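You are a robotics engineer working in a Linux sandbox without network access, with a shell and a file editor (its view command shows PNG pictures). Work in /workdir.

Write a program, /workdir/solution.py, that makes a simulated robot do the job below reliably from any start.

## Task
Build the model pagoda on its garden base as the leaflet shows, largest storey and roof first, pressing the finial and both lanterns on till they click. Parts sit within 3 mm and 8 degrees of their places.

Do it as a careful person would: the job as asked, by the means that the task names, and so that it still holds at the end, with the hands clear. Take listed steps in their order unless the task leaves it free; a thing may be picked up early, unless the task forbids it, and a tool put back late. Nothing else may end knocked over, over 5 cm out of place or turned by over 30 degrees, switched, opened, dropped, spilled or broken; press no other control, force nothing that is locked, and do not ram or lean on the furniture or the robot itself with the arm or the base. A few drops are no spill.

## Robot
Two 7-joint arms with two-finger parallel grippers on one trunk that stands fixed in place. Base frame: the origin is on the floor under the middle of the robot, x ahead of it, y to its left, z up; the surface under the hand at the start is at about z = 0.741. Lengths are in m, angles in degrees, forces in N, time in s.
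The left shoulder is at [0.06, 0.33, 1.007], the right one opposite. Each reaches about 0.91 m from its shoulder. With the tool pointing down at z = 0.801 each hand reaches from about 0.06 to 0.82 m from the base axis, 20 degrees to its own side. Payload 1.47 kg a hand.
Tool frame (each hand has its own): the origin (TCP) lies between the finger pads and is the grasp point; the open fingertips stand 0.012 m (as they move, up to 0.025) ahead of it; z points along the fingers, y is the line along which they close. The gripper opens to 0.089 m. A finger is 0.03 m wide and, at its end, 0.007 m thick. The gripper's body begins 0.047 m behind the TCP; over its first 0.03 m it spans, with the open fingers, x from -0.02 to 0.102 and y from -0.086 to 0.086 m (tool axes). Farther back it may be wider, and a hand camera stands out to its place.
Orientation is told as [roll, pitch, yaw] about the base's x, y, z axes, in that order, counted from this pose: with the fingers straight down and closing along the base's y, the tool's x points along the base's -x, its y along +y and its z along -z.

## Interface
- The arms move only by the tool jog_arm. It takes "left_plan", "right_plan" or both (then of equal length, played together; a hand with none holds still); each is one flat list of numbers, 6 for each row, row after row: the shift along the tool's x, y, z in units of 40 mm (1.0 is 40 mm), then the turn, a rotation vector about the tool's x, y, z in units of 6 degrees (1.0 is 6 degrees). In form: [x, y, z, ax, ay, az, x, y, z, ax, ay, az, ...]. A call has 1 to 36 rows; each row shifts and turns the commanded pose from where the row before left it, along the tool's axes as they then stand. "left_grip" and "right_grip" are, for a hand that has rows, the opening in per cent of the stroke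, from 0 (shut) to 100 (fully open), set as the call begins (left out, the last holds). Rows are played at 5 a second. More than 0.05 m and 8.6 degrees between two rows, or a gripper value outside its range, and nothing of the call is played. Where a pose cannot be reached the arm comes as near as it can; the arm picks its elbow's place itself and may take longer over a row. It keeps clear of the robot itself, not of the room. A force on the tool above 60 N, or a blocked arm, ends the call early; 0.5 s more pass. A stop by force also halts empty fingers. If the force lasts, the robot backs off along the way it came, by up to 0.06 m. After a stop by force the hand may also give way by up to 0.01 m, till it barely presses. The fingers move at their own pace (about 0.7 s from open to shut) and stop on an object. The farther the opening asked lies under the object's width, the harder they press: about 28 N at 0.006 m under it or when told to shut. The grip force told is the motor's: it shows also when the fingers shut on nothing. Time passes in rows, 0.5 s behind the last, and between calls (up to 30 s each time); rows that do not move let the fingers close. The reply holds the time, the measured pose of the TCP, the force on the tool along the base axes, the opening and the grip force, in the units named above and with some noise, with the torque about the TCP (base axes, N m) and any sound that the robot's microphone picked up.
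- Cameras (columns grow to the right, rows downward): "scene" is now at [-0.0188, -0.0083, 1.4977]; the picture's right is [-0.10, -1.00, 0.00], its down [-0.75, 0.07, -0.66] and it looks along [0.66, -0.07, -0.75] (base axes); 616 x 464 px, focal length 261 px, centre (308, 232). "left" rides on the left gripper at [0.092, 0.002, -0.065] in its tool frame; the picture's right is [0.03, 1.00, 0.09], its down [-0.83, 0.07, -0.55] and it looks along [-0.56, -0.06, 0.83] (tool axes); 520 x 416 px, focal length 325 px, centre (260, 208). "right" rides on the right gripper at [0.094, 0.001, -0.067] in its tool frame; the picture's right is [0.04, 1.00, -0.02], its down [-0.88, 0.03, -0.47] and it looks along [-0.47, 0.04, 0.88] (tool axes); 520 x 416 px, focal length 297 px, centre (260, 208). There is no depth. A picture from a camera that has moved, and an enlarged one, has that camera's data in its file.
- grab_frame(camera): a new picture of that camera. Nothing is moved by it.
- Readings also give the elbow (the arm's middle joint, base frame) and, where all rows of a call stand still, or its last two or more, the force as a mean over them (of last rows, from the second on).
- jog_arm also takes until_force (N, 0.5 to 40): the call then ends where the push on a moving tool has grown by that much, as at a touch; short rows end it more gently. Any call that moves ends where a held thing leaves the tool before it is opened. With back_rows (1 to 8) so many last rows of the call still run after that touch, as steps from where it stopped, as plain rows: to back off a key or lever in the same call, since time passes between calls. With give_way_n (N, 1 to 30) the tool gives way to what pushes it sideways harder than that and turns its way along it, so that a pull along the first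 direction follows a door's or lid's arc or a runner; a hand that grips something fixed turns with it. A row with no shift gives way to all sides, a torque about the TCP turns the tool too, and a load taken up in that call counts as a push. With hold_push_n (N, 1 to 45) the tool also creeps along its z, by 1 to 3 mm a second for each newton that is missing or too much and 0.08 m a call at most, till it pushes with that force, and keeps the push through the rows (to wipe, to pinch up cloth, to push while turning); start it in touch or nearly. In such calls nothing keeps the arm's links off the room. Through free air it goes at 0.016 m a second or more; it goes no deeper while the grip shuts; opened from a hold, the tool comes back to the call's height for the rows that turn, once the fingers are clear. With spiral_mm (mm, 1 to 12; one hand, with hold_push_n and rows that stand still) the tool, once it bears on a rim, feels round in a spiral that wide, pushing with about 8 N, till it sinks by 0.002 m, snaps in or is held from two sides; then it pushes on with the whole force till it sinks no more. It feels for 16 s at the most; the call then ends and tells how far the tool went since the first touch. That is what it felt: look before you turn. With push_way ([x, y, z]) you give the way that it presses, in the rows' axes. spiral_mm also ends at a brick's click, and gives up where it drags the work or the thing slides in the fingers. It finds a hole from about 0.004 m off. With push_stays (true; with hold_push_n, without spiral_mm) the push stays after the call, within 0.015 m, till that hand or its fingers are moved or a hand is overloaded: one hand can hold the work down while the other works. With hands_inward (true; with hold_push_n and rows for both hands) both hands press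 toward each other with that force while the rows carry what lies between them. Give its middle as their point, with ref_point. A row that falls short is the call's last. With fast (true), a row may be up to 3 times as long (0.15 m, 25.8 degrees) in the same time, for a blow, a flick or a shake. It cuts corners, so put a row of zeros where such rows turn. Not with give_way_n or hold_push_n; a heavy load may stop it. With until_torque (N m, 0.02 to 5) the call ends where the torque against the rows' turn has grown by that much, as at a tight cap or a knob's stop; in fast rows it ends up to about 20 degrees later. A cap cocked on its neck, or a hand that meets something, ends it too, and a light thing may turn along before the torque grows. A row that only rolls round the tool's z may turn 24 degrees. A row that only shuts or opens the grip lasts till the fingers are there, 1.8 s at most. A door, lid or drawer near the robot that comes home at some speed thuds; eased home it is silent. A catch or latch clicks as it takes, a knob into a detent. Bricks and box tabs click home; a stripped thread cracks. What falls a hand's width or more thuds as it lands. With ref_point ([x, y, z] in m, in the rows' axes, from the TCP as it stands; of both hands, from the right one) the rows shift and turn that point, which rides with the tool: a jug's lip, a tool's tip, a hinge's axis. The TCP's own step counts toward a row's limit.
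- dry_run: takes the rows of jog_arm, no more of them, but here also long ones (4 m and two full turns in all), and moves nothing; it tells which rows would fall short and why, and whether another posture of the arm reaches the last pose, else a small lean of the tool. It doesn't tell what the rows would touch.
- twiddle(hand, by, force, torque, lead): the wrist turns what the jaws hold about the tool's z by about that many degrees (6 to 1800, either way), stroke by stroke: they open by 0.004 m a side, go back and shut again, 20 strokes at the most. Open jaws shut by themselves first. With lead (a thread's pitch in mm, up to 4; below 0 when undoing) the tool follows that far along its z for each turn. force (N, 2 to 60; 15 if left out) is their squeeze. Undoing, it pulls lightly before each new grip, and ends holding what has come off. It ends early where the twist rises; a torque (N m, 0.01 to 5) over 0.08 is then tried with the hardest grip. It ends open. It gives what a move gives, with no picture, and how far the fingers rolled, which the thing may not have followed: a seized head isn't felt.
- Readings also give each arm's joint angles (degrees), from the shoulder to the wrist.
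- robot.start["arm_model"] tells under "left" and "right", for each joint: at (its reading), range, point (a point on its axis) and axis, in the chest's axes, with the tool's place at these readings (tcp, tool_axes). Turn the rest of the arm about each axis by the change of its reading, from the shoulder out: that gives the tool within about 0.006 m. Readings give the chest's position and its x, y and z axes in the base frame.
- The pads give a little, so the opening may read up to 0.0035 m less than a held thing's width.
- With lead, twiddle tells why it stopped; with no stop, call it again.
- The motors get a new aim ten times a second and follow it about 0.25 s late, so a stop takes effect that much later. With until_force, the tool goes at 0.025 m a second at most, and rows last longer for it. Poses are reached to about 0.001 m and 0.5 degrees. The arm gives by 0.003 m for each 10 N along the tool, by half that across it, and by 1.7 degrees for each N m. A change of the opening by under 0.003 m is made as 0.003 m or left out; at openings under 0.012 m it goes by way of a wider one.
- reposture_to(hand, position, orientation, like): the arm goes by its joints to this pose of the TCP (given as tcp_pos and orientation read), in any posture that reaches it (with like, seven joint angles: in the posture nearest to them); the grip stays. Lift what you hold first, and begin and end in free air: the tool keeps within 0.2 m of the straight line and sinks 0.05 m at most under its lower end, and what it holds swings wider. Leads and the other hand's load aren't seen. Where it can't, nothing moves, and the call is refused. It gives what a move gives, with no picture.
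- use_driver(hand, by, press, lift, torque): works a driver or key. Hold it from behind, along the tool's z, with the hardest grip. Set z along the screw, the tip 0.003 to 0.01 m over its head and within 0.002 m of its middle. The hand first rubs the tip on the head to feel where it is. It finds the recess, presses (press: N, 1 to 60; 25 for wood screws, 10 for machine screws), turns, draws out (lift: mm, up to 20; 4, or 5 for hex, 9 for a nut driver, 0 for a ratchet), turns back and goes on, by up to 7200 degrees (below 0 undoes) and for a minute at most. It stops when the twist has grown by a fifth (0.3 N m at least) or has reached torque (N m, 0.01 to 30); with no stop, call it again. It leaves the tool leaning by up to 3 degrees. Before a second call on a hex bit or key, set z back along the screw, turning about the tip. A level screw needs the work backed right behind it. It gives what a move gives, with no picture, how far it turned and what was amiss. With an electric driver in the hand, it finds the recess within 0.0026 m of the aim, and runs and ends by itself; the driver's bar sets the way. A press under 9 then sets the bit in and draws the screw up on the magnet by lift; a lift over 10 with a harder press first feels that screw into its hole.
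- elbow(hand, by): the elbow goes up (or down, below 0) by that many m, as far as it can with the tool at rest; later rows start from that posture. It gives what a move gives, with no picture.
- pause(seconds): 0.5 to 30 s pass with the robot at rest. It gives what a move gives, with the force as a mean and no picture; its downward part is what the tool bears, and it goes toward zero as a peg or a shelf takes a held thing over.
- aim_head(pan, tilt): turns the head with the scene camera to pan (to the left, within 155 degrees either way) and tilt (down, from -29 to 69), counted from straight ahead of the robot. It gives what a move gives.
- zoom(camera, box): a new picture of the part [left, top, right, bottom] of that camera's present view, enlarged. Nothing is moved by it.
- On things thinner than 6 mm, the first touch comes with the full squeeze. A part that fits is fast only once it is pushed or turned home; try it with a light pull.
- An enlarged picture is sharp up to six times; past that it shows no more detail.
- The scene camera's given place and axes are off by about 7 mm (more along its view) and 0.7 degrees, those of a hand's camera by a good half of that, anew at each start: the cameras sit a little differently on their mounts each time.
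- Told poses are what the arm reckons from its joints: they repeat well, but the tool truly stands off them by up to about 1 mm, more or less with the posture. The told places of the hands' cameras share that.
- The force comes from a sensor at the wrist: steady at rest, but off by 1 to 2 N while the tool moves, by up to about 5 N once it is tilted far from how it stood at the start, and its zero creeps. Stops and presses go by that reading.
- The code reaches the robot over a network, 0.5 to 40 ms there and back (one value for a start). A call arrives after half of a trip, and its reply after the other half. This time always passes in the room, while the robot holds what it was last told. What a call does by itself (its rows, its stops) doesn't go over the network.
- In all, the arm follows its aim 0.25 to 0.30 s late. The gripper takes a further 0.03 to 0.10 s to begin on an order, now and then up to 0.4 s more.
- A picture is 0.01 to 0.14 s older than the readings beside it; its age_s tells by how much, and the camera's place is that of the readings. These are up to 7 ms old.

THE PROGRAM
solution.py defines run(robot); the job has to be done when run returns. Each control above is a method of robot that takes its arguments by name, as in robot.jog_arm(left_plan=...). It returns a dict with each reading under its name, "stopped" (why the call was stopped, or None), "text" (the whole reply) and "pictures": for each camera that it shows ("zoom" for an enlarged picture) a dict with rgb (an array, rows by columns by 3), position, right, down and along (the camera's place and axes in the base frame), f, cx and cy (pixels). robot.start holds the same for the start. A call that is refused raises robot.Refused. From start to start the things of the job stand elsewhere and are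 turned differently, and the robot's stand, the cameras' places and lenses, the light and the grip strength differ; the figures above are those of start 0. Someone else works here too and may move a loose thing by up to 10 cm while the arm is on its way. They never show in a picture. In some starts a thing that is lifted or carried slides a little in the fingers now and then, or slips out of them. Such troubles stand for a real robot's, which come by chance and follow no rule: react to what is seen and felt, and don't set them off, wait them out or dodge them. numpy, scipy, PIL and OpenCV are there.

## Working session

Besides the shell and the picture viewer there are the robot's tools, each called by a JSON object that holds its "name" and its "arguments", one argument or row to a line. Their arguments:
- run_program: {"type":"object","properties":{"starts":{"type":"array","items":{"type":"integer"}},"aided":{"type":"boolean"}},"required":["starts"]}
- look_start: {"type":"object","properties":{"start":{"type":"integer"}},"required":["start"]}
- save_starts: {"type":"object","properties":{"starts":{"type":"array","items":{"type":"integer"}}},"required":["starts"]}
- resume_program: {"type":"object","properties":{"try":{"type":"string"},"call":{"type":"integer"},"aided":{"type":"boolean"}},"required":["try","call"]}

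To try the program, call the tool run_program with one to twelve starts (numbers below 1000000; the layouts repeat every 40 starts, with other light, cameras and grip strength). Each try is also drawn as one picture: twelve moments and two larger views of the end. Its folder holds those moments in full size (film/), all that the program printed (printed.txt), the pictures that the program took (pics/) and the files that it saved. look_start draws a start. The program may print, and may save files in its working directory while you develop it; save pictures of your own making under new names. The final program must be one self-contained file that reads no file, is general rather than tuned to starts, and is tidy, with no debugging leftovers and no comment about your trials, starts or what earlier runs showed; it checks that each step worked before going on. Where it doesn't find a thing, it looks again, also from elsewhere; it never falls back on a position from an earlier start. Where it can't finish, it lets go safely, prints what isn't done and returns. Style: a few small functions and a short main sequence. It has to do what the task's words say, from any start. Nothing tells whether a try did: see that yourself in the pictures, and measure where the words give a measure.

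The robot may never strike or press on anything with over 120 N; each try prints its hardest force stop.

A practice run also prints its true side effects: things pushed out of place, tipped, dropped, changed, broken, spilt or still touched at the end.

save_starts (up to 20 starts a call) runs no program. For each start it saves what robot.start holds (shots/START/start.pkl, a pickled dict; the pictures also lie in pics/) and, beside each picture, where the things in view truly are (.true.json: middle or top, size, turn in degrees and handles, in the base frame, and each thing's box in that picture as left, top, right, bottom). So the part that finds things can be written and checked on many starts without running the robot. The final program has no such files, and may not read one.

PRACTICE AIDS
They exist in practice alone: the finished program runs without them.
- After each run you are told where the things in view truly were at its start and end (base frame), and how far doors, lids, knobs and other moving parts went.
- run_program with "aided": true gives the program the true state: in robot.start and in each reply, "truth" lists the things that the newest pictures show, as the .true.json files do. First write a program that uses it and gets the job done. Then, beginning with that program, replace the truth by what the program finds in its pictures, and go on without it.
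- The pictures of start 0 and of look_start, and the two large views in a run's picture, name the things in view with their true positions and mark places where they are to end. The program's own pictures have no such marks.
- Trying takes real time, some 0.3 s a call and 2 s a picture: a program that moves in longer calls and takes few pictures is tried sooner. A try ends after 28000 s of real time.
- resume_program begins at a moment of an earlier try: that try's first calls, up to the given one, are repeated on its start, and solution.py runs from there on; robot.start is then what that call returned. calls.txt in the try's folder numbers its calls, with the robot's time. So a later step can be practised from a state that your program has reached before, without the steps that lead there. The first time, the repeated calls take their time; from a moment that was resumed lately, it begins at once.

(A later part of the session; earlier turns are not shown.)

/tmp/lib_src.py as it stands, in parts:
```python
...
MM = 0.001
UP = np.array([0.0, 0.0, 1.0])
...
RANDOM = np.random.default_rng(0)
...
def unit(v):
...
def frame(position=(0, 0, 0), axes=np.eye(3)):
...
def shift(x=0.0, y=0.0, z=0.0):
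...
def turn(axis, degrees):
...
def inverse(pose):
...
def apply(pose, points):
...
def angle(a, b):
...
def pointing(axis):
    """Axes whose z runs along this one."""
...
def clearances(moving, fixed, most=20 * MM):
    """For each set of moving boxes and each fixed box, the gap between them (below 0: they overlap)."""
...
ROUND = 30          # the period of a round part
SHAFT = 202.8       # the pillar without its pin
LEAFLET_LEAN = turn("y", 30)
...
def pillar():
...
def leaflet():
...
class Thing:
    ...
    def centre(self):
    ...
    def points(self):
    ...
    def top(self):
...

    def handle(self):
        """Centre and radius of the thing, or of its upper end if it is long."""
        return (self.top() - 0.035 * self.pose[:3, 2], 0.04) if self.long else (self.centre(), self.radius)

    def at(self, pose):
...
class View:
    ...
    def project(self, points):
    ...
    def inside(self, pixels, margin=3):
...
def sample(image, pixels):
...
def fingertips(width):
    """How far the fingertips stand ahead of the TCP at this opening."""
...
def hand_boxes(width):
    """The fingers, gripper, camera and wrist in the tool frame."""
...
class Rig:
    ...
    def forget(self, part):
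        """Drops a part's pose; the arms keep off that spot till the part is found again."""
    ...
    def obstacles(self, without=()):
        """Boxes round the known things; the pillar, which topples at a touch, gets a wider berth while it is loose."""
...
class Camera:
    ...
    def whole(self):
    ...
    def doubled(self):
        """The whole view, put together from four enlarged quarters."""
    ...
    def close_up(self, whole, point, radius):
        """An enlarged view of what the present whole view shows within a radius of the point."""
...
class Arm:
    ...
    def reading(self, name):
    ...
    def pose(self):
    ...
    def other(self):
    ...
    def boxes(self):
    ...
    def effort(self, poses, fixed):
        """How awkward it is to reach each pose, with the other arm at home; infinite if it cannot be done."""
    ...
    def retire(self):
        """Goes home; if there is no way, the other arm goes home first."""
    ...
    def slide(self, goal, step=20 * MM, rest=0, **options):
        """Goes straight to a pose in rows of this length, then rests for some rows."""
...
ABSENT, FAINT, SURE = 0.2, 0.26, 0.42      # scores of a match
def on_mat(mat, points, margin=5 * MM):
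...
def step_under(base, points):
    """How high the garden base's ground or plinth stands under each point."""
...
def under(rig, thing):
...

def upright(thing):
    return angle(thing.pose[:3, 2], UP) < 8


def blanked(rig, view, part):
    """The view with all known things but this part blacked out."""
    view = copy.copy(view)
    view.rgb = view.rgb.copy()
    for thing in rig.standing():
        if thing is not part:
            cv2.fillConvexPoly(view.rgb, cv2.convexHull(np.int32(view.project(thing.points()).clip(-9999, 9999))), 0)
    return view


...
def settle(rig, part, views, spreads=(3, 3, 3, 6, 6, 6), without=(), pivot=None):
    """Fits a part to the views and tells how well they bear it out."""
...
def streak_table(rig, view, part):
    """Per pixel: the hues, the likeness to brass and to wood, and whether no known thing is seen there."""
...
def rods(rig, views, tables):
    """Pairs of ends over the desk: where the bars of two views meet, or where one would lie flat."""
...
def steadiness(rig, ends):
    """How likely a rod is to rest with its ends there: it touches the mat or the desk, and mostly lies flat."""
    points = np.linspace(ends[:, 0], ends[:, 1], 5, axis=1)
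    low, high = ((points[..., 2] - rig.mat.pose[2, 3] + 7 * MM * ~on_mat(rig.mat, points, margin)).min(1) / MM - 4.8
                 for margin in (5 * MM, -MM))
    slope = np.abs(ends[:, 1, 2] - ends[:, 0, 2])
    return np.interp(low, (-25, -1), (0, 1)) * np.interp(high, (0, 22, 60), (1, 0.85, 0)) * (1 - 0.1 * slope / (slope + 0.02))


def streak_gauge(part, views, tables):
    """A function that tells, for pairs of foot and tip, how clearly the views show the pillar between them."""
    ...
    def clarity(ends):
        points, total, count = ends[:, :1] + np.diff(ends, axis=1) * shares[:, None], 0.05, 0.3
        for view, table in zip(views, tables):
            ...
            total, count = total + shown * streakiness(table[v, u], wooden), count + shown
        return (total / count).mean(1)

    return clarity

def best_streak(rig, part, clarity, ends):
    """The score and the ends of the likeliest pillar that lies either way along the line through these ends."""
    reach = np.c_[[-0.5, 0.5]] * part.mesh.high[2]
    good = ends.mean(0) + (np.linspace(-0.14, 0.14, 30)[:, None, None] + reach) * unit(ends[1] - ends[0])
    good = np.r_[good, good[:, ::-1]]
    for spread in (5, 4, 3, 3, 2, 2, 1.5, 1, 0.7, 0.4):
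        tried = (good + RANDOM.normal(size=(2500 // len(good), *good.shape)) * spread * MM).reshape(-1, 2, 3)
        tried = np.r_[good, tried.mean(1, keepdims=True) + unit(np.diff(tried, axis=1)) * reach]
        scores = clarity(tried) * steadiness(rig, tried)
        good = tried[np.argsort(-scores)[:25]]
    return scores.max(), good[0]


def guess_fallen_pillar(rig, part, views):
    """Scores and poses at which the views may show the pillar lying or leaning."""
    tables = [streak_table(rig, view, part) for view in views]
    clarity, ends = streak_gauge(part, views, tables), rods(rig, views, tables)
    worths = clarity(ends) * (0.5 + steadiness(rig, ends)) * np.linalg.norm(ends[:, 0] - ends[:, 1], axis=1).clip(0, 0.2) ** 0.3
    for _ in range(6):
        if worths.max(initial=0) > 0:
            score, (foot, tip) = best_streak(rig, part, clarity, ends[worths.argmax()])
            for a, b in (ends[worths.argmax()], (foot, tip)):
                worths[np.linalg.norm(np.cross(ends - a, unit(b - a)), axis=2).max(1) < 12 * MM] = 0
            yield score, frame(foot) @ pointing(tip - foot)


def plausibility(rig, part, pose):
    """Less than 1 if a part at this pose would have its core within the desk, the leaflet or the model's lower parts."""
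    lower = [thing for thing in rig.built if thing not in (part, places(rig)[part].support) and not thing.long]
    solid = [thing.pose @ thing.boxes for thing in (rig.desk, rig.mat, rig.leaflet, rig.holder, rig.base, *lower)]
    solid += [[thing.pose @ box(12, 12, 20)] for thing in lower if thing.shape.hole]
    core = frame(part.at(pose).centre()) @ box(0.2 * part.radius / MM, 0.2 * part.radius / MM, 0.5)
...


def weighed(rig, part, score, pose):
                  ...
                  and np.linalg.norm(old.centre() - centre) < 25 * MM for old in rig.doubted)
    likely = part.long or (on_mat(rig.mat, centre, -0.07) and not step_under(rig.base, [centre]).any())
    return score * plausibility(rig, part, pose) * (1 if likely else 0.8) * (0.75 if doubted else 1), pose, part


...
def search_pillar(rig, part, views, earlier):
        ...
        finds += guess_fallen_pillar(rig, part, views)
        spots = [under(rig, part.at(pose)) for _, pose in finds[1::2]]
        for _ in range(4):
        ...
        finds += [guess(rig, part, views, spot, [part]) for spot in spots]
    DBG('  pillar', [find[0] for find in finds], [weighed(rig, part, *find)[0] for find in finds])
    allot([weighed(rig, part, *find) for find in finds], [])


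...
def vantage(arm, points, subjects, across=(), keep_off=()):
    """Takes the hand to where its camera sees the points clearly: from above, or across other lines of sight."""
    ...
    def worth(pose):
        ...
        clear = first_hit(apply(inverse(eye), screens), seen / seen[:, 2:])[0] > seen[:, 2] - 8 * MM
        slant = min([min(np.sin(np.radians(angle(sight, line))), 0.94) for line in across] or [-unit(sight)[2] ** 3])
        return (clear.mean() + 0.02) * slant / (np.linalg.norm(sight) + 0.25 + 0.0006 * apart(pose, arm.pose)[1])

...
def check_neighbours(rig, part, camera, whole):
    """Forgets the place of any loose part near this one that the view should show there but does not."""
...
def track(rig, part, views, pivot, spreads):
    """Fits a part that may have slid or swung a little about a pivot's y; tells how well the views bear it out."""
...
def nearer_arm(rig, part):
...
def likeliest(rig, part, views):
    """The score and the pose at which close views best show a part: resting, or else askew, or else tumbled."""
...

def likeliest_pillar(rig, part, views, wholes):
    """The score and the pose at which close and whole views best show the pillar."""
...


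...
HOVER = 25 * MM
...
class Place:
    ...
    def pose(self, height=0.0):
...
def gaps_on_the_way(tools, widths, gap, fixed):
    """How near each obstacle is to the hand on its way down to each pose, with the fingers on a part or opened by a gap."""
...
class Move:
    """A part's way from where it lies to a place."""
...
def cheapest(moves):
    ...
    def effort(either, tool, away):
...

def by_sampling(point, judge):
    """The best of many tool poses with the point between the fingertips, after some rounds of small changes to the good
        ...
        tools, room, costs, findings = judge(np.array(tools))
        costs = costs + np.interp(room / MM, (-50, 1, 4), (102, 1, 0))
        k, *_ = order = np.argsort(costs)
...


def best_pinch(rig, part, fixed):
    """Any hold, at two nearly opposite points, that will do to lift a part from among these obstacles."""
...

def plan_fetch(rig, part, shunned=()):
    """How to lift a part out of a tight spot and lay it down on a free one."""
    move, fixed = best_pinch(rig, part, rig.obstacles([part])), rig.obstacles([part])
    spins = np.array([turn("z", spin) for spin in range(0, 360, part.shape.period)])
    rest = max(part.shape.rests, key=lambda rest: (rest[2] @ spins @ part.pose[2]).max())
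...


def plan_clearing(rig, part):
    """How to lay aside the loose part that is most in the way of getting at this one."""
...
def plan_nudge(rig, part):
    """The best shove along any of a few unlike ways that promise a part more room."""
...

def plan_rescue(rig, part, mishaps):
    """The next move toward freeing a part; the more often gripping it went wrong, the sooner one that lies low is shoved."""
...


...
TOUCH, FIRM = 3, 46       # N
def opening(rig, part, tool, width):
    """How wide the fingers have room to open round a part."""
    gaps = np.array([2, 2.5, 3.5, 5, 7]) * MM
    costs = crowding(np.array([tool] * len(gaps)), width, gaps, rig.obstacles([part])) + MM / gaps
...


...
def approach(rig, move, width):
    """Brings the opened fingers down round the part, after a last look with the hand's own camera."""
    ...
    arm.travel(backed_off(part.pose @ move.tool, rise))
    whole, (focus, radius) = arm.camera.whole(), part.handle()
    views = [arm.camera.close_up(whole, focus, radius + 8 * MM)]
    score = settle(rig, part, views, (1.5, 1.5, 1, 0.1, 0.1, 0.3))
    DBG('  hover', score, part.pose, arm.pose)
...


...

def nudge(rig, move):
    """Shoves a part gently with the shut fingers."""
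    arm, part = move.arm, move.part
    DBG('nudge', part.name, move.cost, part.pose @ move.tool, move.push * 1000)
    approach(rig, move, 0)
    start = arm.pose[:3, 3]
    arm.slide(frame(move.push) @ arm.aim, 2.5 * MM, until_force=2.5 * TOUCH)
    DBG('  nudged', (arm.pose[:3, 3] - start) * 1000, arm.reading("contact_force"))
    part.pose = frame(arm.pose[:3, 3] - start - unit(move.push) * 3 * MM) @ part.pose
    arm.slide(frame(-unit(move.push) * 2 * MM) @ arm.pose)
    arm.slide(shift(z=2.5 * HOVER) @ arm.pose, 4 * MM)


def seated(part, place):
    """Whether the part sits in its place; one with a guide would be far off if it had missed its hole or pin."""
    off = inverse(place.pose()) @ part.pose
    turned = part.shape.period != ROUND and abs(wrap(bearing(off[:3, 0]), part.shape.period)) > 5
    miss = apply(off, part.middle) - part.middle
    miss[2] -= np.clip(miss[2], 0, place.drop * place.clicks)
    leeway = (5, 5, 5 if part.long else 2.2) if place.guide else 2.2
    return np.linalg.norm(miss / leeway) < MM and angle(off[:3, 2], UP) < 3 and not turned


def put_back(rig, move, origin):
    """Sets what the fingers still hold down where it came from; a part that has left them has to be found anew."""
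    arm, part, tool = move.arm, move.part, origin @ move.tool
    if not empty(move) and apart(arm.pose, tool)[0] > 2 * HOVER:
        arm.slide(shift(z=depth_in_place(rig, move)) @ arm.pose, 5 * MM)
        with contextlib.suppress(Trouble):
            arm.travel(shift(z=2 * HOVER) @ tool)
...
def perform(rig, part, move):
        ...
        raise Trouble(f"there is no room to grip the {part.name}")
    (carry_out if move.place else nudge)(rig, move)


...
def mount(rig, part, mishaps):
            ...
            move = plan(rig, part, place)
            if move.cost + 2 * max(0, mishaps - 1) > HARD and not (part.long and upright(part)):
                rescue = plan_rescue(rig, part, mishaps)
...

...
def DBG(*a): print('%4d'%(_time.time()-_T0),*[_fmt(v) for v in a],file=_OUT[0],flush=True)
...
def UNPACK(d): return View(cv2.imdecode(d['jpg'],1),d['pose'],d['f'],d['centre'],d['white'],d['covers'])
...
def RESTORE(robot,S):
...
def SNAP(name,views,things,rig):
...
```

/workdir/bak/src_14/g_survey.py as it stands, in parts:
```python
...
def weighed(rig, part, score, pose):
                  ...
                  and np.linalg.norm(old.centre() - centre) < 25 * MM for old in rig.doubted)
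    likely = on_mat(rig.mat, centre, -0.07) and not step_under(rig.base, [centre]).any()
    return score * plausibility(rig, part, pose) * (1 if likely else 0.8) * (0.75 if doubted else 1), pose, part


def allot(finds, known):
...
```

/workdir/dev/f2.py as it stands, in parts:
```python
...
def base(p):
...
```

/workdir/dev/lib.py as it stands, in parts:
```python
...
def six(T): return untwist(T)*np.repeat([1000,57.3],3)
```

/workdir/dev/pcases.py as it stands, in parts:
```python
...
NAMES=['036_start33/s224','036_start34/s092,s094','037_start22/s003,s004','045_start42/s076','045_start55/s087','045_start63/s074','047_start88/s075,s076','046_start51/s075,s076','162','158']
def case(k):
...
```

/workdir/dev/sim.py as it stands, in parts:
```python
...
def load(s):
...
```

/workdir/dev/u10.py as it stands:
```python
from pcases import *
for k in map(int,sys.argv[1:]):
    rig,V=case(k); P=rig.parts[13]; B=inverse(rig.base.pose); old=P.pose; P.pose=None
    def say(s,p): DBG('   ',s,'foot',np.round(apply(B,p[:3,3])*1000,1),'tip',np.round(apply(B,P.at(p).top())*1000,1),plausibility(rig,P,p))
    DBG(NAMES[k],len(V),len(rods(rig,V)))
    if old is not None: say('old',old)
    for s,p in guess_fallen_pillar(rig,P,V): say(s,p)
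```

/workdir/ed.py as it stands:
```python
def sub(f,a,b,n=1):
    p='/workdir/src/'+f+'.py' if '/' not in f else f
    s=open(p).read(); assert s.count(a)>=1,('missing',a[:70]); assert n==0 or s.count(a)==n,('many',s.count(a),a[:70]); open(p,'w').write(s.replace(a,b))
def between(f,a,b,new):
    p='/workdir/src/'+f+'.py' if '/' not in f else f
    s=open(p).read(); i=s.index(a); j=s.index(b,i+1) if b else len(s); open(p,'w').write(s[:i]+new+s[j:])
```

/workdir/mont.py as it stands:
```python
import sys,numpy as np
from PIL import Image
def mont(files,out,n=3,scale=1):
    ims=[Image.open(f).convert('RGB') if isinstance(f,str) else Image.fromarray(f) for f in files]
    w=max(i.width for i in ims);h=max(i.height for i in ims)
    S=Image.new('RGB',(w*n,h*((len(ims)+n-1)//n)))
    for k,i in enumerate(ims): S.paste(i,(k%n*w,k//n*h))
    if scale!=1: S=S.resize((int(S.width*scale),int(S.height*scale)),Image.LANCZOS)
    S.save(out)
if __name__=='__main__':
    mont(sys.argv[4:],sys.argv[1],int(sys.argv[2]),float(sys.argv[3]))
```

```bash
cd /workdir/dev; sed -i 's/,len(rods(rig,V)))/)/; s/,plausibility(rig,P,p))/)/; s/    if old is not None: say.*//; s/in guess_fallen_pillar(rig,P,V): say/in sorted(guess_fallen_pillar(rig,P,V),key=first)[::-1][:3]: say/' u10.py; (python3 u10.py 0 1 3 4 8 > /tmp/a.txt 2>&1 & python3 u10.py 9 5 6 7 2 > /tmp/b.txt 2>&1; wait); cat /tmp/a.txt /tmp/b.txt
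```

```text
   0 036_start33/s224 4
   8     0.782 foot [112.30 72.40 -2.60] tip [91.30 -180.00 -2.80]
   8     0.767 foot [110.80 75.60 -0.20] tip [90.80 -176.90 -1.30]
   8     0.674 foot [90.80 -173.80 -2.00] tip [113.10 78.50 -2.10]
   8 036_start34/s092,s094 8
  24     0.786 foot [35.90 -406.90 41.20] tip [37.00 -672.80 -3.00]
  24     0.785 foot [34.70 -405.90 43.70] tip [37.00 -671.50 -2.60]
  24     0.776 foot [54.50 -409.20 4.60] tip [33.00 -678.00 4.50]
  24 045_start42/s076 4
  33     0.847 foot [7.60 -204.60 4.70] tip [-179.40 -400.20 5.00]
  33     0.847 foot [7.70 -204.90 4.50] tip [-179.50 -400.20 4.60]
  33     0.847 foot [7.60 -204.90 4.00] tip [-179.50 -400.30 4.10]
  33 045_start55/s087 4
  41     0.836 foot [34.00 -218.40 4.80] tip [-166.80 -48.30 4.60]
  41     0.836 foot [34.10 -218.40 4.80] tip [-166.90 -48.60 4.80]
  41     0.836 foot [34.00 -218.40 4.90] tip [-166.90 -48.40 4.70]
  42 162 8
  58     0.787 foot [96.80 -241.60 -2.30] tip [79.10 28.20 -2.30]
  58     0.787 foot [96.70 -241.50 -2.10] tip [79.10 28.30 -2.20]
  58     0.786 foot [96.90 -241.10 -2.30] tip [79.10 28.70 -2.30]
   0 158 7
  15     0.643 foot [89.20 -110.10 -2.10] tip [101.40 149.10 -2.30]
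  15     0.643 foot [89.30 -110.10 -2.10] tip [101.30 149.10 -2.10]
  15     0.603 foot [88.90 -121.30 -2.30] tip [100.80 137.90 -2.20]
  15 045_start63/s074 4
  24     0.821 foot [24.70 -68.60 4.60] tip [77.70 -325.50 4.60]
  24     0.821 foot [24.50 -68.20 4.50] tip [77.80 -325.00 4.70]
  24     0.782 foot [19.10 -72.40 15.40] tip [79.80 -327.20 1.50]
  24 047_start88/s075,s076 8
  40     0.379 foot [-24.10 -249.60 221.30] tip [72.20 -395.10 22.60]
  40     0.292 foot [83.90 207.10 -2.00] tip [71.90 -56.60 13.60]
  40     0.288 foot [-211.20 -419.00 258.90] tip [-221.50 -459.80 -2.20]
  41 046_start51/s075,s076 8
  57     0.598 foot [47.10 -115.40 3.90] tip [36.90 -8.70 235.10]
  57     0.579 foot [48.10 -114.20 4.00] tip [29.70 -16.90 238.90]
  57     0.507 foot [41.20 -125.70 3.90] tip [56.40 14.00 216.50]
  57 037_start22/s003,s004 8
  73     0.496 foot [-27.10 -282.70 192.70] tip [85.90 -435.20 -2.50]
  73     0.353 foot [84.20 74.10 -2.80] tip [86.10 346.40 -2.60]
  73     0.324 foot [-18.40 -408.00 54.50] tip [234.00 -493.50 -1.90]
```

```bash
cd /workdir/dev; cat > u11.py <<'EOF'
from late import *
C=[]
for f in sorted(glob.glob('../runs/046_*/s*_watch_pillar.pkl')):
    D=pickle.load(open(f,'rb')); rig=RESTORE(None,D['state']); arm=min(rig.arms,key=lambda a:np.linalg.norm(a.pose[:3,3]-rig.parts[13].top()))
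    for d in D['views']:
        v=UNPACK(d); c=apply(arm.pose,(0,0,-.03)); e=apply(inverse(arm.pose),v.pose[:3,3])+(0,0,.03)
        if v.inside(v.project(apply(arm.pose,[(0,.05,-.05),(0,-.05,-.05),(0,0,.02)]))).all(): C.append((abs(unit(e)[0]),v,arm.pose,arm.width,e))
ims=[]
for s,v,T,w,e in sorted(C,key=first)[::-1][:4]:
    print(s,w,e); st=.00025
    grid=np.stack(np.meshgrid([0.],np.arange(-.075,.075,st),np.arange(-.09,.035,st),indexing='ij'),-1)[0].transpose(1,0,2)
    im=np.uint8((sample(v.rgb,v.project(apply(T,grid)))/255.)**.55*255)
    for b in hand_boxes(w)[:12]:
        lo,hi=b[:3,3]-b.diagonal()[:3],b[:3,3]+b.diagonal()[:3]; q=lambda p:(int((p[1]+.075)/st),int((p[2]+.09)/st)); cv2.rectangle(im,q(lo),q(hi),(0,255,255),1)
    ims.append(im)
mont(ims,'../pics/m.png',2,1)
EOF
python3 u11.py
```

```text
0.7614014128728601 0.0188 [ 0.179 -0.129  0.082]
0.5910466878956928 0.0189 [ 0.137 -0.128  0.135]
0.3730657924395731 0.0189 [-0.078 -0.194 -0.021]
```

View /workdir/pics/m.png

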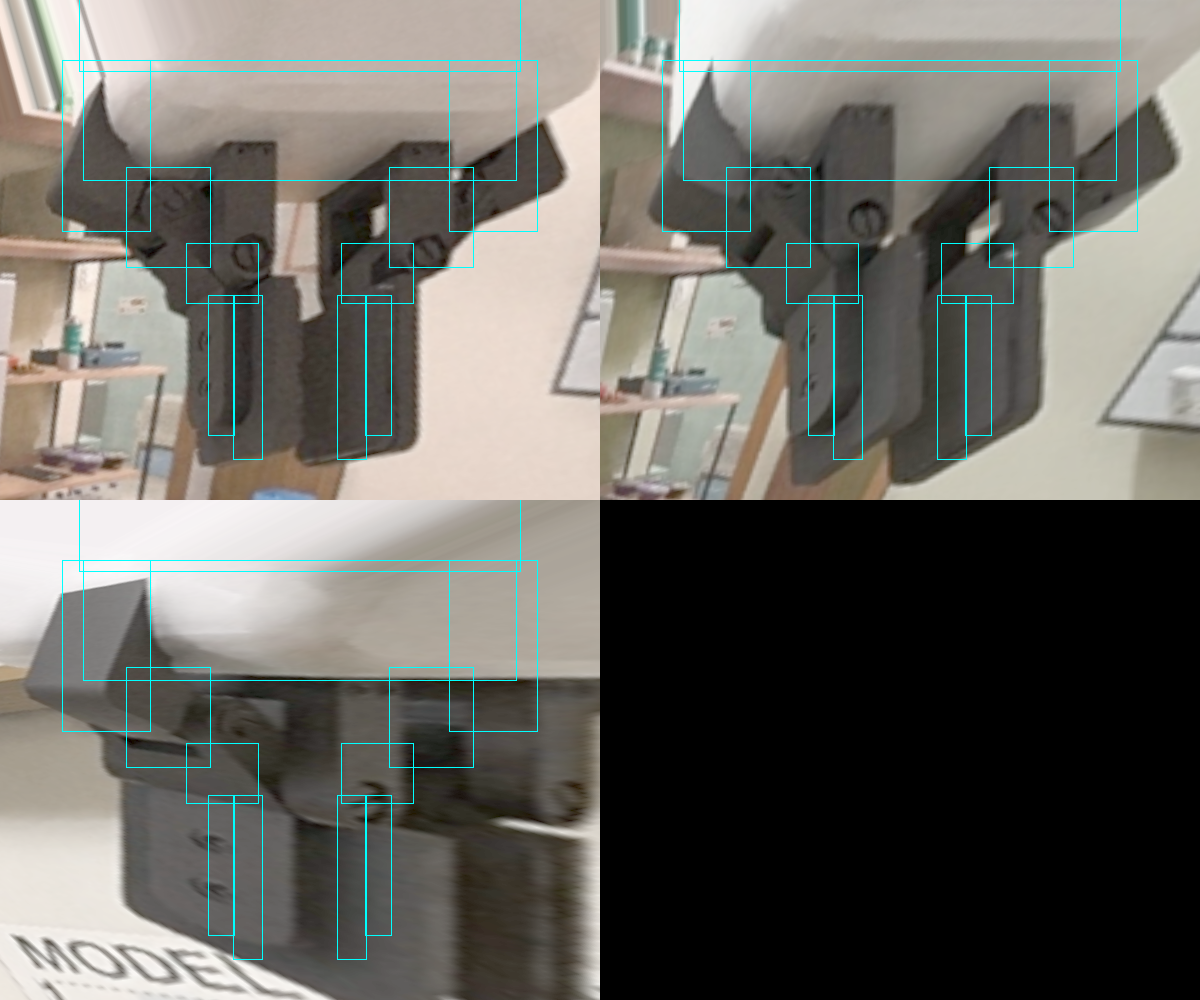

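```bash
cd /workdir && cat > /tmp/e6.py <<'EOF'
from ed import *
# ---- survey
sub('g_survey','''    points = np.linspace(ends[:, 0], ends[:, 1], 5, axis=1)
    low, high = ((points[..., 2] - rig.mat.pose[2, 3] + 7 * MM * ~on_mat(rig.mat, points, margin)).min(1) / MM - 4.8
                 for margin in (5 * MM, -MM))
    slope = np.abs(ends[:, 1, 2] - ends[:, 0, 2])
    return np.interp(low, (-25, -1), (0, 1)) * np.interp(high, (0, 22, 60), (1, 0.85, 0)) * (1 - 0.1 * slope / (slope + 0.02))
''','''    points, slope = np.linspace(ends[:, 0], ends[:, 1], 5, axis=1), np.abs(unit(ends[:, 1] - ends[:, 0])[:, 2])
    heights = (points[..., 2] - rig.mat.pose[2, 3]) / MM - 4.8 * (1 - slope[:, None] ** 2)
    low, high = ((heights + 7 * ~on_mat(rig.mat, points, margin)).min(1) for margin in (5 * MM, -MM))
    return np.interp(low, (-25, -1), (0, 1)) * np.interp(high, (0, 22, 60), (1, 0.85, 0)) * (1 - 0.1 * slope / (slope + 0.08))
''')
sub('g_survey','        return (total / count).mean(1)\n','        return 0.6 * (total / count).mean(1)\n')
between('g_survey','def best_streak(','def plausibility(','''def best_streak(rig, part, clarity, ends):
    """The score and the pose of the likeliest pillar that lies either way along the line through these ends."""
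    reach = np.c_[[-0.5, 0.5]] * part.mesh.high[2]
    good = ends.mean(0) + (np.linspace(-0.14, 0.14, 41)[:, None, None] + reach) * unit(ends[1] - ends[0])
    good = np.r_[good, good[:, ::-1]]
    for spread in (5, 4, 3, 3, 2, 2, 1.5, 1, 0.7, 0.4):
        tried = (good + RANDOM.normal(size=(2500 // len(good), *good.shape)) * spread * MM).reshape(-1, 2, 3)
        tried = np.r_[good, tried.mean(1, keepdims=True) + unit(np.diff(tried, axis=1)) * reach]
        scores = clarity(tried) * steadiness(rig, tried)
        good = tried[np.argsort(-scores)[:25]]
    return scores.max(), frame(good[0, 0]) @ pointing(good[0, 1] - good[0, 0])


def guess_fallen_pillar(rig, part, views):
    """Scores and poses at which the views may show the pillar lying or leaning: where it was taken to be, or anywhere."""
    tables = [streak_table(rig, view, part) for view in views]
    clarity, ends = streak_gauge(part, views, tables), rods(rig, views, tables)
    worths = clarity(ends) * (0.5 + steadiness(rig, ends)) * np.linalg.norm(ends[:, 0] - ends[:, 1], axis=1).clip(0, 0.2) ** 0.3
    if part.pose is not None:
        yield best_streak(rig, part, clarity, np.array([part.pose[:3, 3], part.top()]))
    for _ in range(6):
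        if worths.max(initial=0) > 0:
            score, pose = best_streak(rig, part, clarity, ends[worths.argmax()])
            for a, b in (ends[worths.argmax()], apply(pose, [0 * UP, UP])):
                worths[np.linalg.norm(np.cross(ends - a, unit(b - a)), axis=2).max(1) < 12 * MM] = 0
            yield score, pose


''')
sub('g_survey','''    solid = [thing.pose @ thing.boxes for thing in (rig.desk, rig.mat, rig.leaflet, rig.holder, rig.base, *lower)]
    solid += [[thing.pose''','''    solid = [thing.pose @ thing.boxes for thing in (rig.mat, rig.leaflet, rig.holder, rig.base, *lower)]
    solid += [rig.desk.pose @ rig.desk.boxes[:2]] + [[thing.pose''')
sub('g_survey','''    likely = part.long or (on_mat(rig.mat, centre, -0.07) and not step_under(rig.base, [centre]).any())
    return score * plausibility(rig, part, pose) * (1 if likely else 0.8) * (0.75 if doubted else 1), pose, part
''','''    likely = on_mat(rig.mat, centre, -0.07) and not step_under(rig.base, [centre]).any()
    weight = 1 if part.long else plausibility(rig, part, pose) * (1 if likely else 0.8)
    return score * weight * (0.75 if doubted else 1), pose, part
''')
between('g_survey','''        spots = [under(rig, part.at(pose)) for _, pose in finds[1::2]]''',"    DBG('  pillar'",'')
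# ---- look
sub('h_look','''        slant = min(''','''        clear &= (np.abs(seen[:, :2]) < 0.6 * seen[:, 2:]).all(1)
        slant = min(''')
between('h_look','def likeliest_pillar(',None,'''def make_room(rig, part):
    """Notes that the leaflet or the desk's other things stand farther off than was allowed for, if a part lies there."""
    x, y, z = apply(inverse(rig.leaflet.pose @ LEAFLET_LEAN), part.points()).T
    if x.min() < 0:
        depth = x[(np.abs(y) < rig.leaflet.mesh.high[1] - 10 * MM) & (z > 0)].max(initial=0)
        rig.leaflet.pose = rig.leaflet.pose @ shift(min(depth, 8 * MM))
    rig.desk.boxes, ways = np.array(rig.desk.shape.boxes), np.array([(1, 0, 0), (0, 1, 0), (0, -1, 0)])
    for room in rig.desk.boxes[2:]:
        offsets, half = apply(inverse(rig.desk.pose), part.points()) - room[:3, 3], room.diagonal()[:3]
        depths = (offsets @ ways.T + np.abs(ways) @ half)[(np.abs(offsets) < half).all(1)].max(0, initial=0)
        room[:3, 3] += ways[depths.argmin()] * depths.min()


def inspect(rig, part):
    """Finds just how a loose part lies, from two close views."""
    arm, supposed, (focus, radius) = nearer_arm(rig, part), part.at(part.pose), part.handle()
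    arm.other.retire()
    wholes, views, lengthwise = [], [], [part.pose[:3, 2]] * int(part.long)
    for _ in range(2):
        across = [focus - views[0].pose[:3, 3], *lengthwise] if views else [] if part.fallen() else lengthwise
        vantage(arm, part.points()[np.linalg.norm(part.points() - focus, axis=1) < radius + MM], [part], across)
        wholes.append(arm.camera.whole())
        views.append(arm.camera.doubled() if part.fallen() else arm.camera.close_up(wholes[-1], focus, radius + 15 * MM))
        if len(views) == 1:
            check_neighbours(rig, part, arm.camera, wholes[0])
    if part.fallen():
        score, part.pose = max(guess_fallen_pillar(rig, part, views), key=first)
        DBG('  streak', part.pose, part.top() * 1000)
        settle(rig, part, views, (1, 1, 0.5, 0.2, 0.2, 0.5))
    elif part.long:
        score = track(rig, part, views + wholes, frame(focus), (2, 2, 3, 1, 1, 1))
    else:
        score, part.pose = likeliest(rig, part, views)
    if part.shape.period == ROUND:
        part.pose = frame(part.pose[:3, 3]) @ pointing(part.pose[:3, 2])
    DBG('inspect', part.name, score, part.pose, part.top() * 1000 if part.long else '')
    SNAP('inspect', views, [part], rig)
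    if score < FAINT:
        part.pose = supposed.pose
        rig.forget(part)
        rig.doubted.append(supposed)
    else:
        make_room(rig, part)
''')
sub('b_shapes','''    def handle(self):
        """Centre and radius of the thing, or of its upper end if it is long."""
        return (self.top() - 0.035 * self.pose[:3, 2], 0.04) if self.long else (self.centre(), self.radius)
''','''    def fallen(self):
        return self.long and angle(self.pose[:3, 2], UP) > 8

    def handle(self):
        """Centre and radius of the thing, or of its upper end if it is long and stands up."""
        return (self.top() - 0.035 * UP, 0.04) if self.long and not self.fallen() else (self.centre(), self.radius)
''')
between('g_survey','def upright(thing):','def blanked(','')
sub('k_main','and not (part.long and upright(part)):','and (part.fallen() or not part.long):')
# ---- rescue
sub('i_rescue','''def by_sampling(point, judge):''','''def tightness(room):
    """The cost of leaving so little room round the hand."""
    return np.interp(room / MM, (-50, 1, 4), (102, 1, 0))


def by_sampling(point, judge):''')
sub('i_rescue','costs = costs + np.interp(room / MM, (-50, 1, 4), (102, 1, 0))','costs = costs + tightness(room)')
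sub('i_rescue','''def plan_fetch(rig, part, shunned=()):
    """How to lift a part out of a tight spot and lay it down on a free one."""
    move, fixed = best_pinch(rig, part, rig.obstacles([part])), rig.obstacles([part])
''','''def astride(along, roll, flip, pitch, depth, width):
    """The tool pose, in a fallen pillar's frame, at which the fingers' ends run along it and reach so deep past its axis."""
    return (shift(z=along) @ turn("z", roll) @ shift(depth) @ turn("y", 90) @ turn("z", flip) @ turn("y", pitch)
            @ shift(15 * MM * np.sign(pitch), 0, -fingertips(width)))


def pillar_pinches(part, step, pitches, depths):
    """Holds on a fallen pillar's shaft or pin, so many mm apart, with their widths and their weakness."""
    spots = np.r_[20:SHAFT - 5:step, 250:SHAFT + 17:-step] * part.mm
    ways = np.array([*itertools.product(spots, (0, 2, -2, 4, -4, 7, -7, 12, -12, 20, -20), (0, 180), pitches, depths)])
    along, _, _, pitch, depth = ways.T
    widths = np.where(along < SHAFT * part.mm, 9.6, 4.8) * part.mm
    tools = np.array([astride(*way, width) for way, width in zip(ways, widths)])
    fits = clearances(np.array([tool @ hand_boxes(width + MM)[:2] for tool, width in zip(tools, widths)]),
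                      np.array([part.boxes[0] * (0.7, 0.7, 1.02, 1)]))[:, 0] > 0
    weakness = (1 + np.abs(pitch) / 40) * MM / depth + 2 * np.abs(along - part.middle[2])
    return tools[fits], widths[fits], weakness[fits]


def easiest(rig, tools, room, costs, fixed):
    """Of tool poses that leave this room and have these costs: the least cost for either arm, that arm, and which pose."""
    costs = np.where(room > 0.3 * MM, costs + tightness(room) + RANDOM.uniform(0, 0.2, len(costs)), np.inf)
    good = np.argsort(costs)[:600]
    costs = costs[good] + [arm.effort(tools[good], fixed) + arm.effort(shift(z=2 * HOVER) @ tools[good], fixed) for arm in rig.arms]
    arm, k = np.unravel_index(costs.argmin(), costs.shape)
    DBG('  easiest', costs.min(), arm, tools[good[k]], room[good[k]] * 1000, (room > 0.3 * MM).sum(), room.max() * 1000)
    return costs.min(), rig.arms[arm], good[k]


def best_pillar_pinch(rig, part, fixed):
    """The best hold anywhere along a fallen pillar."""
    pinches, widths, weakness = pillar_pinches(part, 8, (0, 15, -15, 30, -30, 45, -45), np.array([1, 1.7, 2.5, 3.5]) * MM)
    tools = part.pose @ pinches
    cost, arm, k = easiest(rig, tools, gaps_on_the_way(tools, widths, MM, fixed).min(1), weakness, fixed)
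    return Move(cost, part, arm, pinches[k], widths[k])


def plan_fetch(rig, part, shunned=()):
    """How to lift a part out of a tight spot and lay it down on a free one."""
    fixed = rig.obstacles([part])
    move = (best_pillar_pinch if part.long else best_pinch)(rig, part, fixed)
''')
between('i_rescue','def plan_rescue(',None,'''def roomier_spot(part, fixed):
    """The least cost of a hold on the lying pillar once it has been shifted, and that shift across and along it."""
    pinches, widths, weakness = pillar_pinches(part, 28, [0], [1.7 * MM])
    return min(((tightness(gaps_on_the_way(part.pose @ shift(0, across, along) @ pinches, widths, MM, fixed).min(1))
                 + weakness).min() + 20 * abs(across) + 8 * abs(along), across, along)
               for across in np.arange(-15, 16, 1.5) * MM for along in np.arange(-150, 151, 50) * MM)


def plan_roll(rig, part):
    """How the shut fingertips, bearing on the lying pillar, can roll it aside or draw it along toward more room."""
    fixed = rig.obstacles([part])
    hold, across, along = roomier_spot(part, fixed)
    across, along = np.clip(across, -7 * MM, 7 * MM) * (not along), np.clip(along, -0.05, 0.05)
    ways = [*itertools.product(np.arange(20, SHAFT - 12, 8) * part.mm, range(-20, 21, 4), (0, 180))]
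    touches = np.array([astride(*way, 0, -part.mesh.high[0], 0) for way in ways])
    unrolled = touches[:, :3, 1] * np.sign(touches[:, 1, 1, None]) * across
    starts = np.array([frame((-2 * MM, 0, 0) - 0.35 * way) for way in unrolled]) @ touches
    strokes = unrolled + (0, across, along)
    room = np.min([gaps_on_the_way(part.pose @ np.array([frame(share * stroke + (2.5 * MM, 0, 0)) for stroke in strokes]) @ starts,
                                   0, 0, fixed).min(1) for share in (0, 0.5, 1)], 0)
    cost, arm, k = easiest(rig, part.pose @ starts, room, 4 * np.abs(touches[:, 2, 3] - 0.16), fixed)
    DBG('  roll', hold, across * 1000, along * 1000, cost, ways[k])
    return Move(hold + 0.7 + 0.2 * cost, part, arm, starts[k], 0, push=part.pose[:3, :3] @ strokes[k])


def plan_rescue(rig, part, mishaps):
    """The next move toward freeing a part; the more often gripping it went wrong, the sooner one that lies low is shoved."""
    moves = [plan_fetch(rig, part)]
    moves[0].cost += 0.3 * mishaps if part.long else mishaps
    if part.long and moves[0].cost > 3 and abs(part.pose[2, 2]) < 0.1:
        moves.append(plan_roll(rig, part))
    elif not part.long and moves[0].cost > 1.6:
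        moves.append(plan_clearing(rig, part))
        if part.points()[:, 2].min() < rig.base.top()[2] + 3 * MM:
            moves.append(plan_nudge(rig, part))
    DBG('  rescue', [move.cost for move in moves])
    return cheapest(moves)
''')
# ---- act
sub('j_act','gaps = np.array([2, 2.5, 3.5, 5, 7]) * MM','gaps = (np.array([2, 2.5, 3.5, 5, 7]) - part.fallen()) * MM')
sub('j_act','''    whole, (focus, radius) = arm.camera.whole(), part.handle()
    views = [arm.camera.close_up(whole, focus, radius + 8 * MM)]
''','''    whole, (focus, radius) = arm.camera.whole(), ((part.pose @ move.tool)[:3, 3], 0.05) if part.fallen() else part.handle()
    views = [arm.camera.close_up(whole, focus, radius + 8 * MM)]
''')
between('j_act','def nudge(rig, move):','def seated(','''def nudge(rig, move):
    """Shoves a part gently with the shut fingers."""
    arm, part = move.arm, move.part
    DBG('nudge', part.name, move.cost, part.pose @ move.tool, move.push * 1000)
    approach(rig, move, 0)
    start = arm.pose[:3, 3]
    arm.slide(frame(move.push) @ arm.aim, 2.5 * MM, until_force=2.5 * TOUCH)
    DBG('  nudged', (arm.pose[:3, 3] - start) * 1000, arm.reading("contact_force"))
    part.pose = frame(arm.pose[:3, 3] - start - unit(move.push) * 3 * MM) @ part.pose
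    arm.slide(frame(-unit(move.push) * 2 * MM) @ arm.pose)
    arm.slide(shift(z=2.5 * HOVER) @ arm.pose, 4 * MM)


def roll(rig, move):
    """Bears lightly on the lying pillar with the shut fingertips and takes it along."""
    arm = move.arm
    DBG('roll', move.cost, move.part.pose @ move.tool, move.push * 1000)
    approach(rig, move, 0)
    if arm.slide(shift(z=-6 * MM) @ arm.aim, 0.3 * MM, until_force=TOUCH):
        DBG('  touched', arm.pose, arm.reading("contact_force"))
        arm.slide(shift(z=-0.7 * MM) @ arm.aim)
        DBG('  bearing', arm.pose, arm.reading("contact_force"))
        arm.slide(frame(move.push) @ arm.aim, MM, rest=2, until_force=3 * TOUCH)
    DBG('  rolled', arm.pose, arm.reading("contact_force"))
    arm.slide(shift(z=3 * MM) @ arm.aim, 0.5 * MM)
    arm.slide(shift(z=2 * HOVER) @ arm.aim, 5 * MM)


''')
sub('k_main','(carry_out if move.place else nudge)(rig, move)','(carry_out if move.place else roll if part.long else nudge)(rig, move)')
EOF
PYTHONPATH=. python3 /tmp/e6.py; grep -n "upright(" src/*.py; grep -n "\broll\b" src/*.py | cut -c1-130; cd dev; cat > u12.py <<'EOF'
from pcases import *
from lib import _fmt
E={0:((112.3,72.4,-2.6),(91.3,-180,-2.6)),8:((96.8,-241.6,-2.4),(79.1,28.2,-2.4)),9:((89.2,-110.1,-2.4),(101.4,149.1,-2.4)),1:((35.9,-406.9,41.2),(37,-672.8,-3)),5:((24.7,-68.6,4.7),(77.7,-325.5,4.7)),7:((50.6,-113.4,1),(24.5,-26.5,238))}
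for k in map(int,sys.argv[1:]):
    rig,V=case(k); P=rig.parts[13]; a,b=apply(rig.base.pose,np.array(E[k])*MM); P.pose=frame(a)@pointing(b-a); make_room(rig,P); B=inverse(rig.base.pose)
    DBG(NAMES[k],'centre',P.centre()*1000,'lane',(B@rig.leaflet.pose)[0,3]*1000-74*P.mm/MM)
    m=plan_rescue(rig,P,1); DBG('   ->',m.cost,m.arm.hand,m.width*1000,six(turn('y',-90)@m.tool),B@P.pose@m.tool,m.push)
EOF
(python3 u12.py 0 8 1 > /tmp/a.txt 2>&1 & python3 u12.py 9 5 7 > /tmp/b.txt 2>&1; wait); cat /tmp/a.txt /tmp/b.txt
```

```text
src/a_geometry.py:124:            for i, j in zip(faces[k], np.roll(faces[k], 1)):
src/c_vision.py:58:        walls = np.cross(quads[near], np.roll(quads[near], -1, 1))
src/c_vision.py:91:    strides = np.linalg.norm(pixels - np.roll(pixels, 1, 0), axis=1).clip(0, spacing) * keep
src/f_setup.py:70:    tools = [attitude(arm.outward(centre) + heading, tilt) @ turn("z", roll)
src/f_setup.py:71:             for heading in (0, -40, 40) for tilt in (0, 20, 40, 60) for roll in (0, -40, 40, -80, 80)]
src/g_survey.py:151:        marks = np.maximum(marks, streakiness(np.array([np.roll(table, step, (0, 1)) for step in steps]), True
src/h_look.py:6:    poses = [arm.looking_at(centre, attitude(arm.outward(centre) + heading, tilt) @ turn("z", roll), distance, -8)
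src/h_look.py:8:             for roll in (0, -60, 60)]
src/i_rescue.py:15:    tools = [frame(point) @ attitude(heading, tilt) @ turn("x", roll) @ frame(np.array(inside) * MM) @ inverse(
src/i_rescue.py:16:             for heading, tilt, roll, *inside in draws]
src/i_rescue.py:53:def astride(along, roll, flip, pitch, depth, width):
src/i_rescue.py:55:    return (shift(z=along) @ turn("z", roll) @ shift(depth) @ turn("y", 90) @ turn("z", flip) @ turn("y", pitch
src/i_rescue.py:179:    """How the shut fingertips, bearing on the lying pillar, can roll it aside or draw it along toward more ro
src/i_rescue.py:191:    DBG('  roll', hold, across * 1000, along * 1000, cost, ways[k])
src/j_act.py:289:def roll(rig, move):
src/j_act.py:292:    DBG('roll', move.cost, move.part.pose @ move.tool, move.push * 1000)
src/k_main.py:46:    (carry_out if move.place else roll if part.long else nudge)(rig, move)
   0 036_start33/s224 centre [732.97 2.65 752.76] lane 31.987
   3   easiest 2.994 1 <728.7 -87.2 778.7 y94.0 t160.9> 1.005 30 1.005
   7   easiest inf 0 <741.3 110.2 781.9 y90.8 t160.0> -36.524 0 -5.746
   7   roll 3.697 -0.000 -50.000 inf [0.02 -20 0]
   7   rescue [3.95 inf]
   7    -> 3.951 right 4.606 [-216.42 -5.53 -26.02 -11.93 14.95 -1.57] <88.8 -142.8 23.4 y88.4 t160.9> None
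   8 162 centre [784.71 4.69 746.14] lane 25.677
  11   easiest inf 0 <804.6 -108.3 770.0 y-80.0 t180.0> -14.679 0 0.215
  16   easiest 1.287 1 <792.0 -93.9 775.5 y100.0 t160.0> 2.693 98 4.922
  16   roll 5.164 0.000 -50.000 1.287 [0.04 -20 180]
  16   rescue [inf 6.12]
  16    -> 6.122 right 0 [-36.89 9.95 -29.33 0.00 -31.26 177.28] <84.5 -205.4 26.9 y93.8 t160.0> [0.01 -0.05 0.00]
  16 036_start34/s092,s094 centre [772.89 -417.66 768.79] lane 27.403
  20   easiest 0.577 1 <762.7 -389.6 793.9 y-84.1 t158.0> 10.000 6141 10.000
  20   rescue [inf]
  20    -> inf right 9.807 [-102.16 -7.29 -20.02 -0.00 31.26 177.28] <29.1 -511.0 44.2 y-89.8 t158.0> None
   0 158 centre [696.96 30.06 744.01] lane 30.682
   4   easiest 2.488 1 <695.7 -72.0 770.0 y92.9 t163.5> 0.918 7 1.582
   7   easiest inf 0 <691.4 -80.1 774.0 y-88.9 t160.0> -12.758 0 -0.800
   7   roll 2.481 7.000 0.000 inf [0.02 -20 0]
   7   rescue [3.46 inf]
   7    -> 3.465 right 9.439 [-27.74 3.18 -25.94 -23.33 -10.84 177.24] <87.3 -82.2 23.5 y89.2 t163.5> None
   8 045_start63/s074 centre [761.09 -150.67 762.13] lane 28.882
  12   easiest 1.942 1 <758.4 -151.6 785.1 y108.1 t173.0> 1.378 4208 3.647
  19   easiest 0.308 1 <763.4 -183.4 791.9 y-71.9 t164.0> 6.761 310 8.916
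  19   roll 0.947 0.000 0.000 0.308 [0.16 16 180]
  19   rescue [102.75 1.71]
  19    -> 1.709 right 0 [-163.00 -7.98 -29.82 -0.00 25.05 178.26] <49.8 -229.8 34.5 y-78.3 t164.0> [0.00 0.00 0.00]
  20 046_start51/s075,s076 centre [629.93 -76.95 864.04] lane 35.973
  23   easiest 0.765 1 <637.3 -95.4 871.7 y-68.2 t110.9> 10.000 8834 10.000
  23   rescue [1.28]
  23    -> 1.280 right 9.271 [-127.47 0.00 -21.29 0.00 0.00 0.00] <43.2 -88.8 127.7 y-73.3 t110.9> None
```

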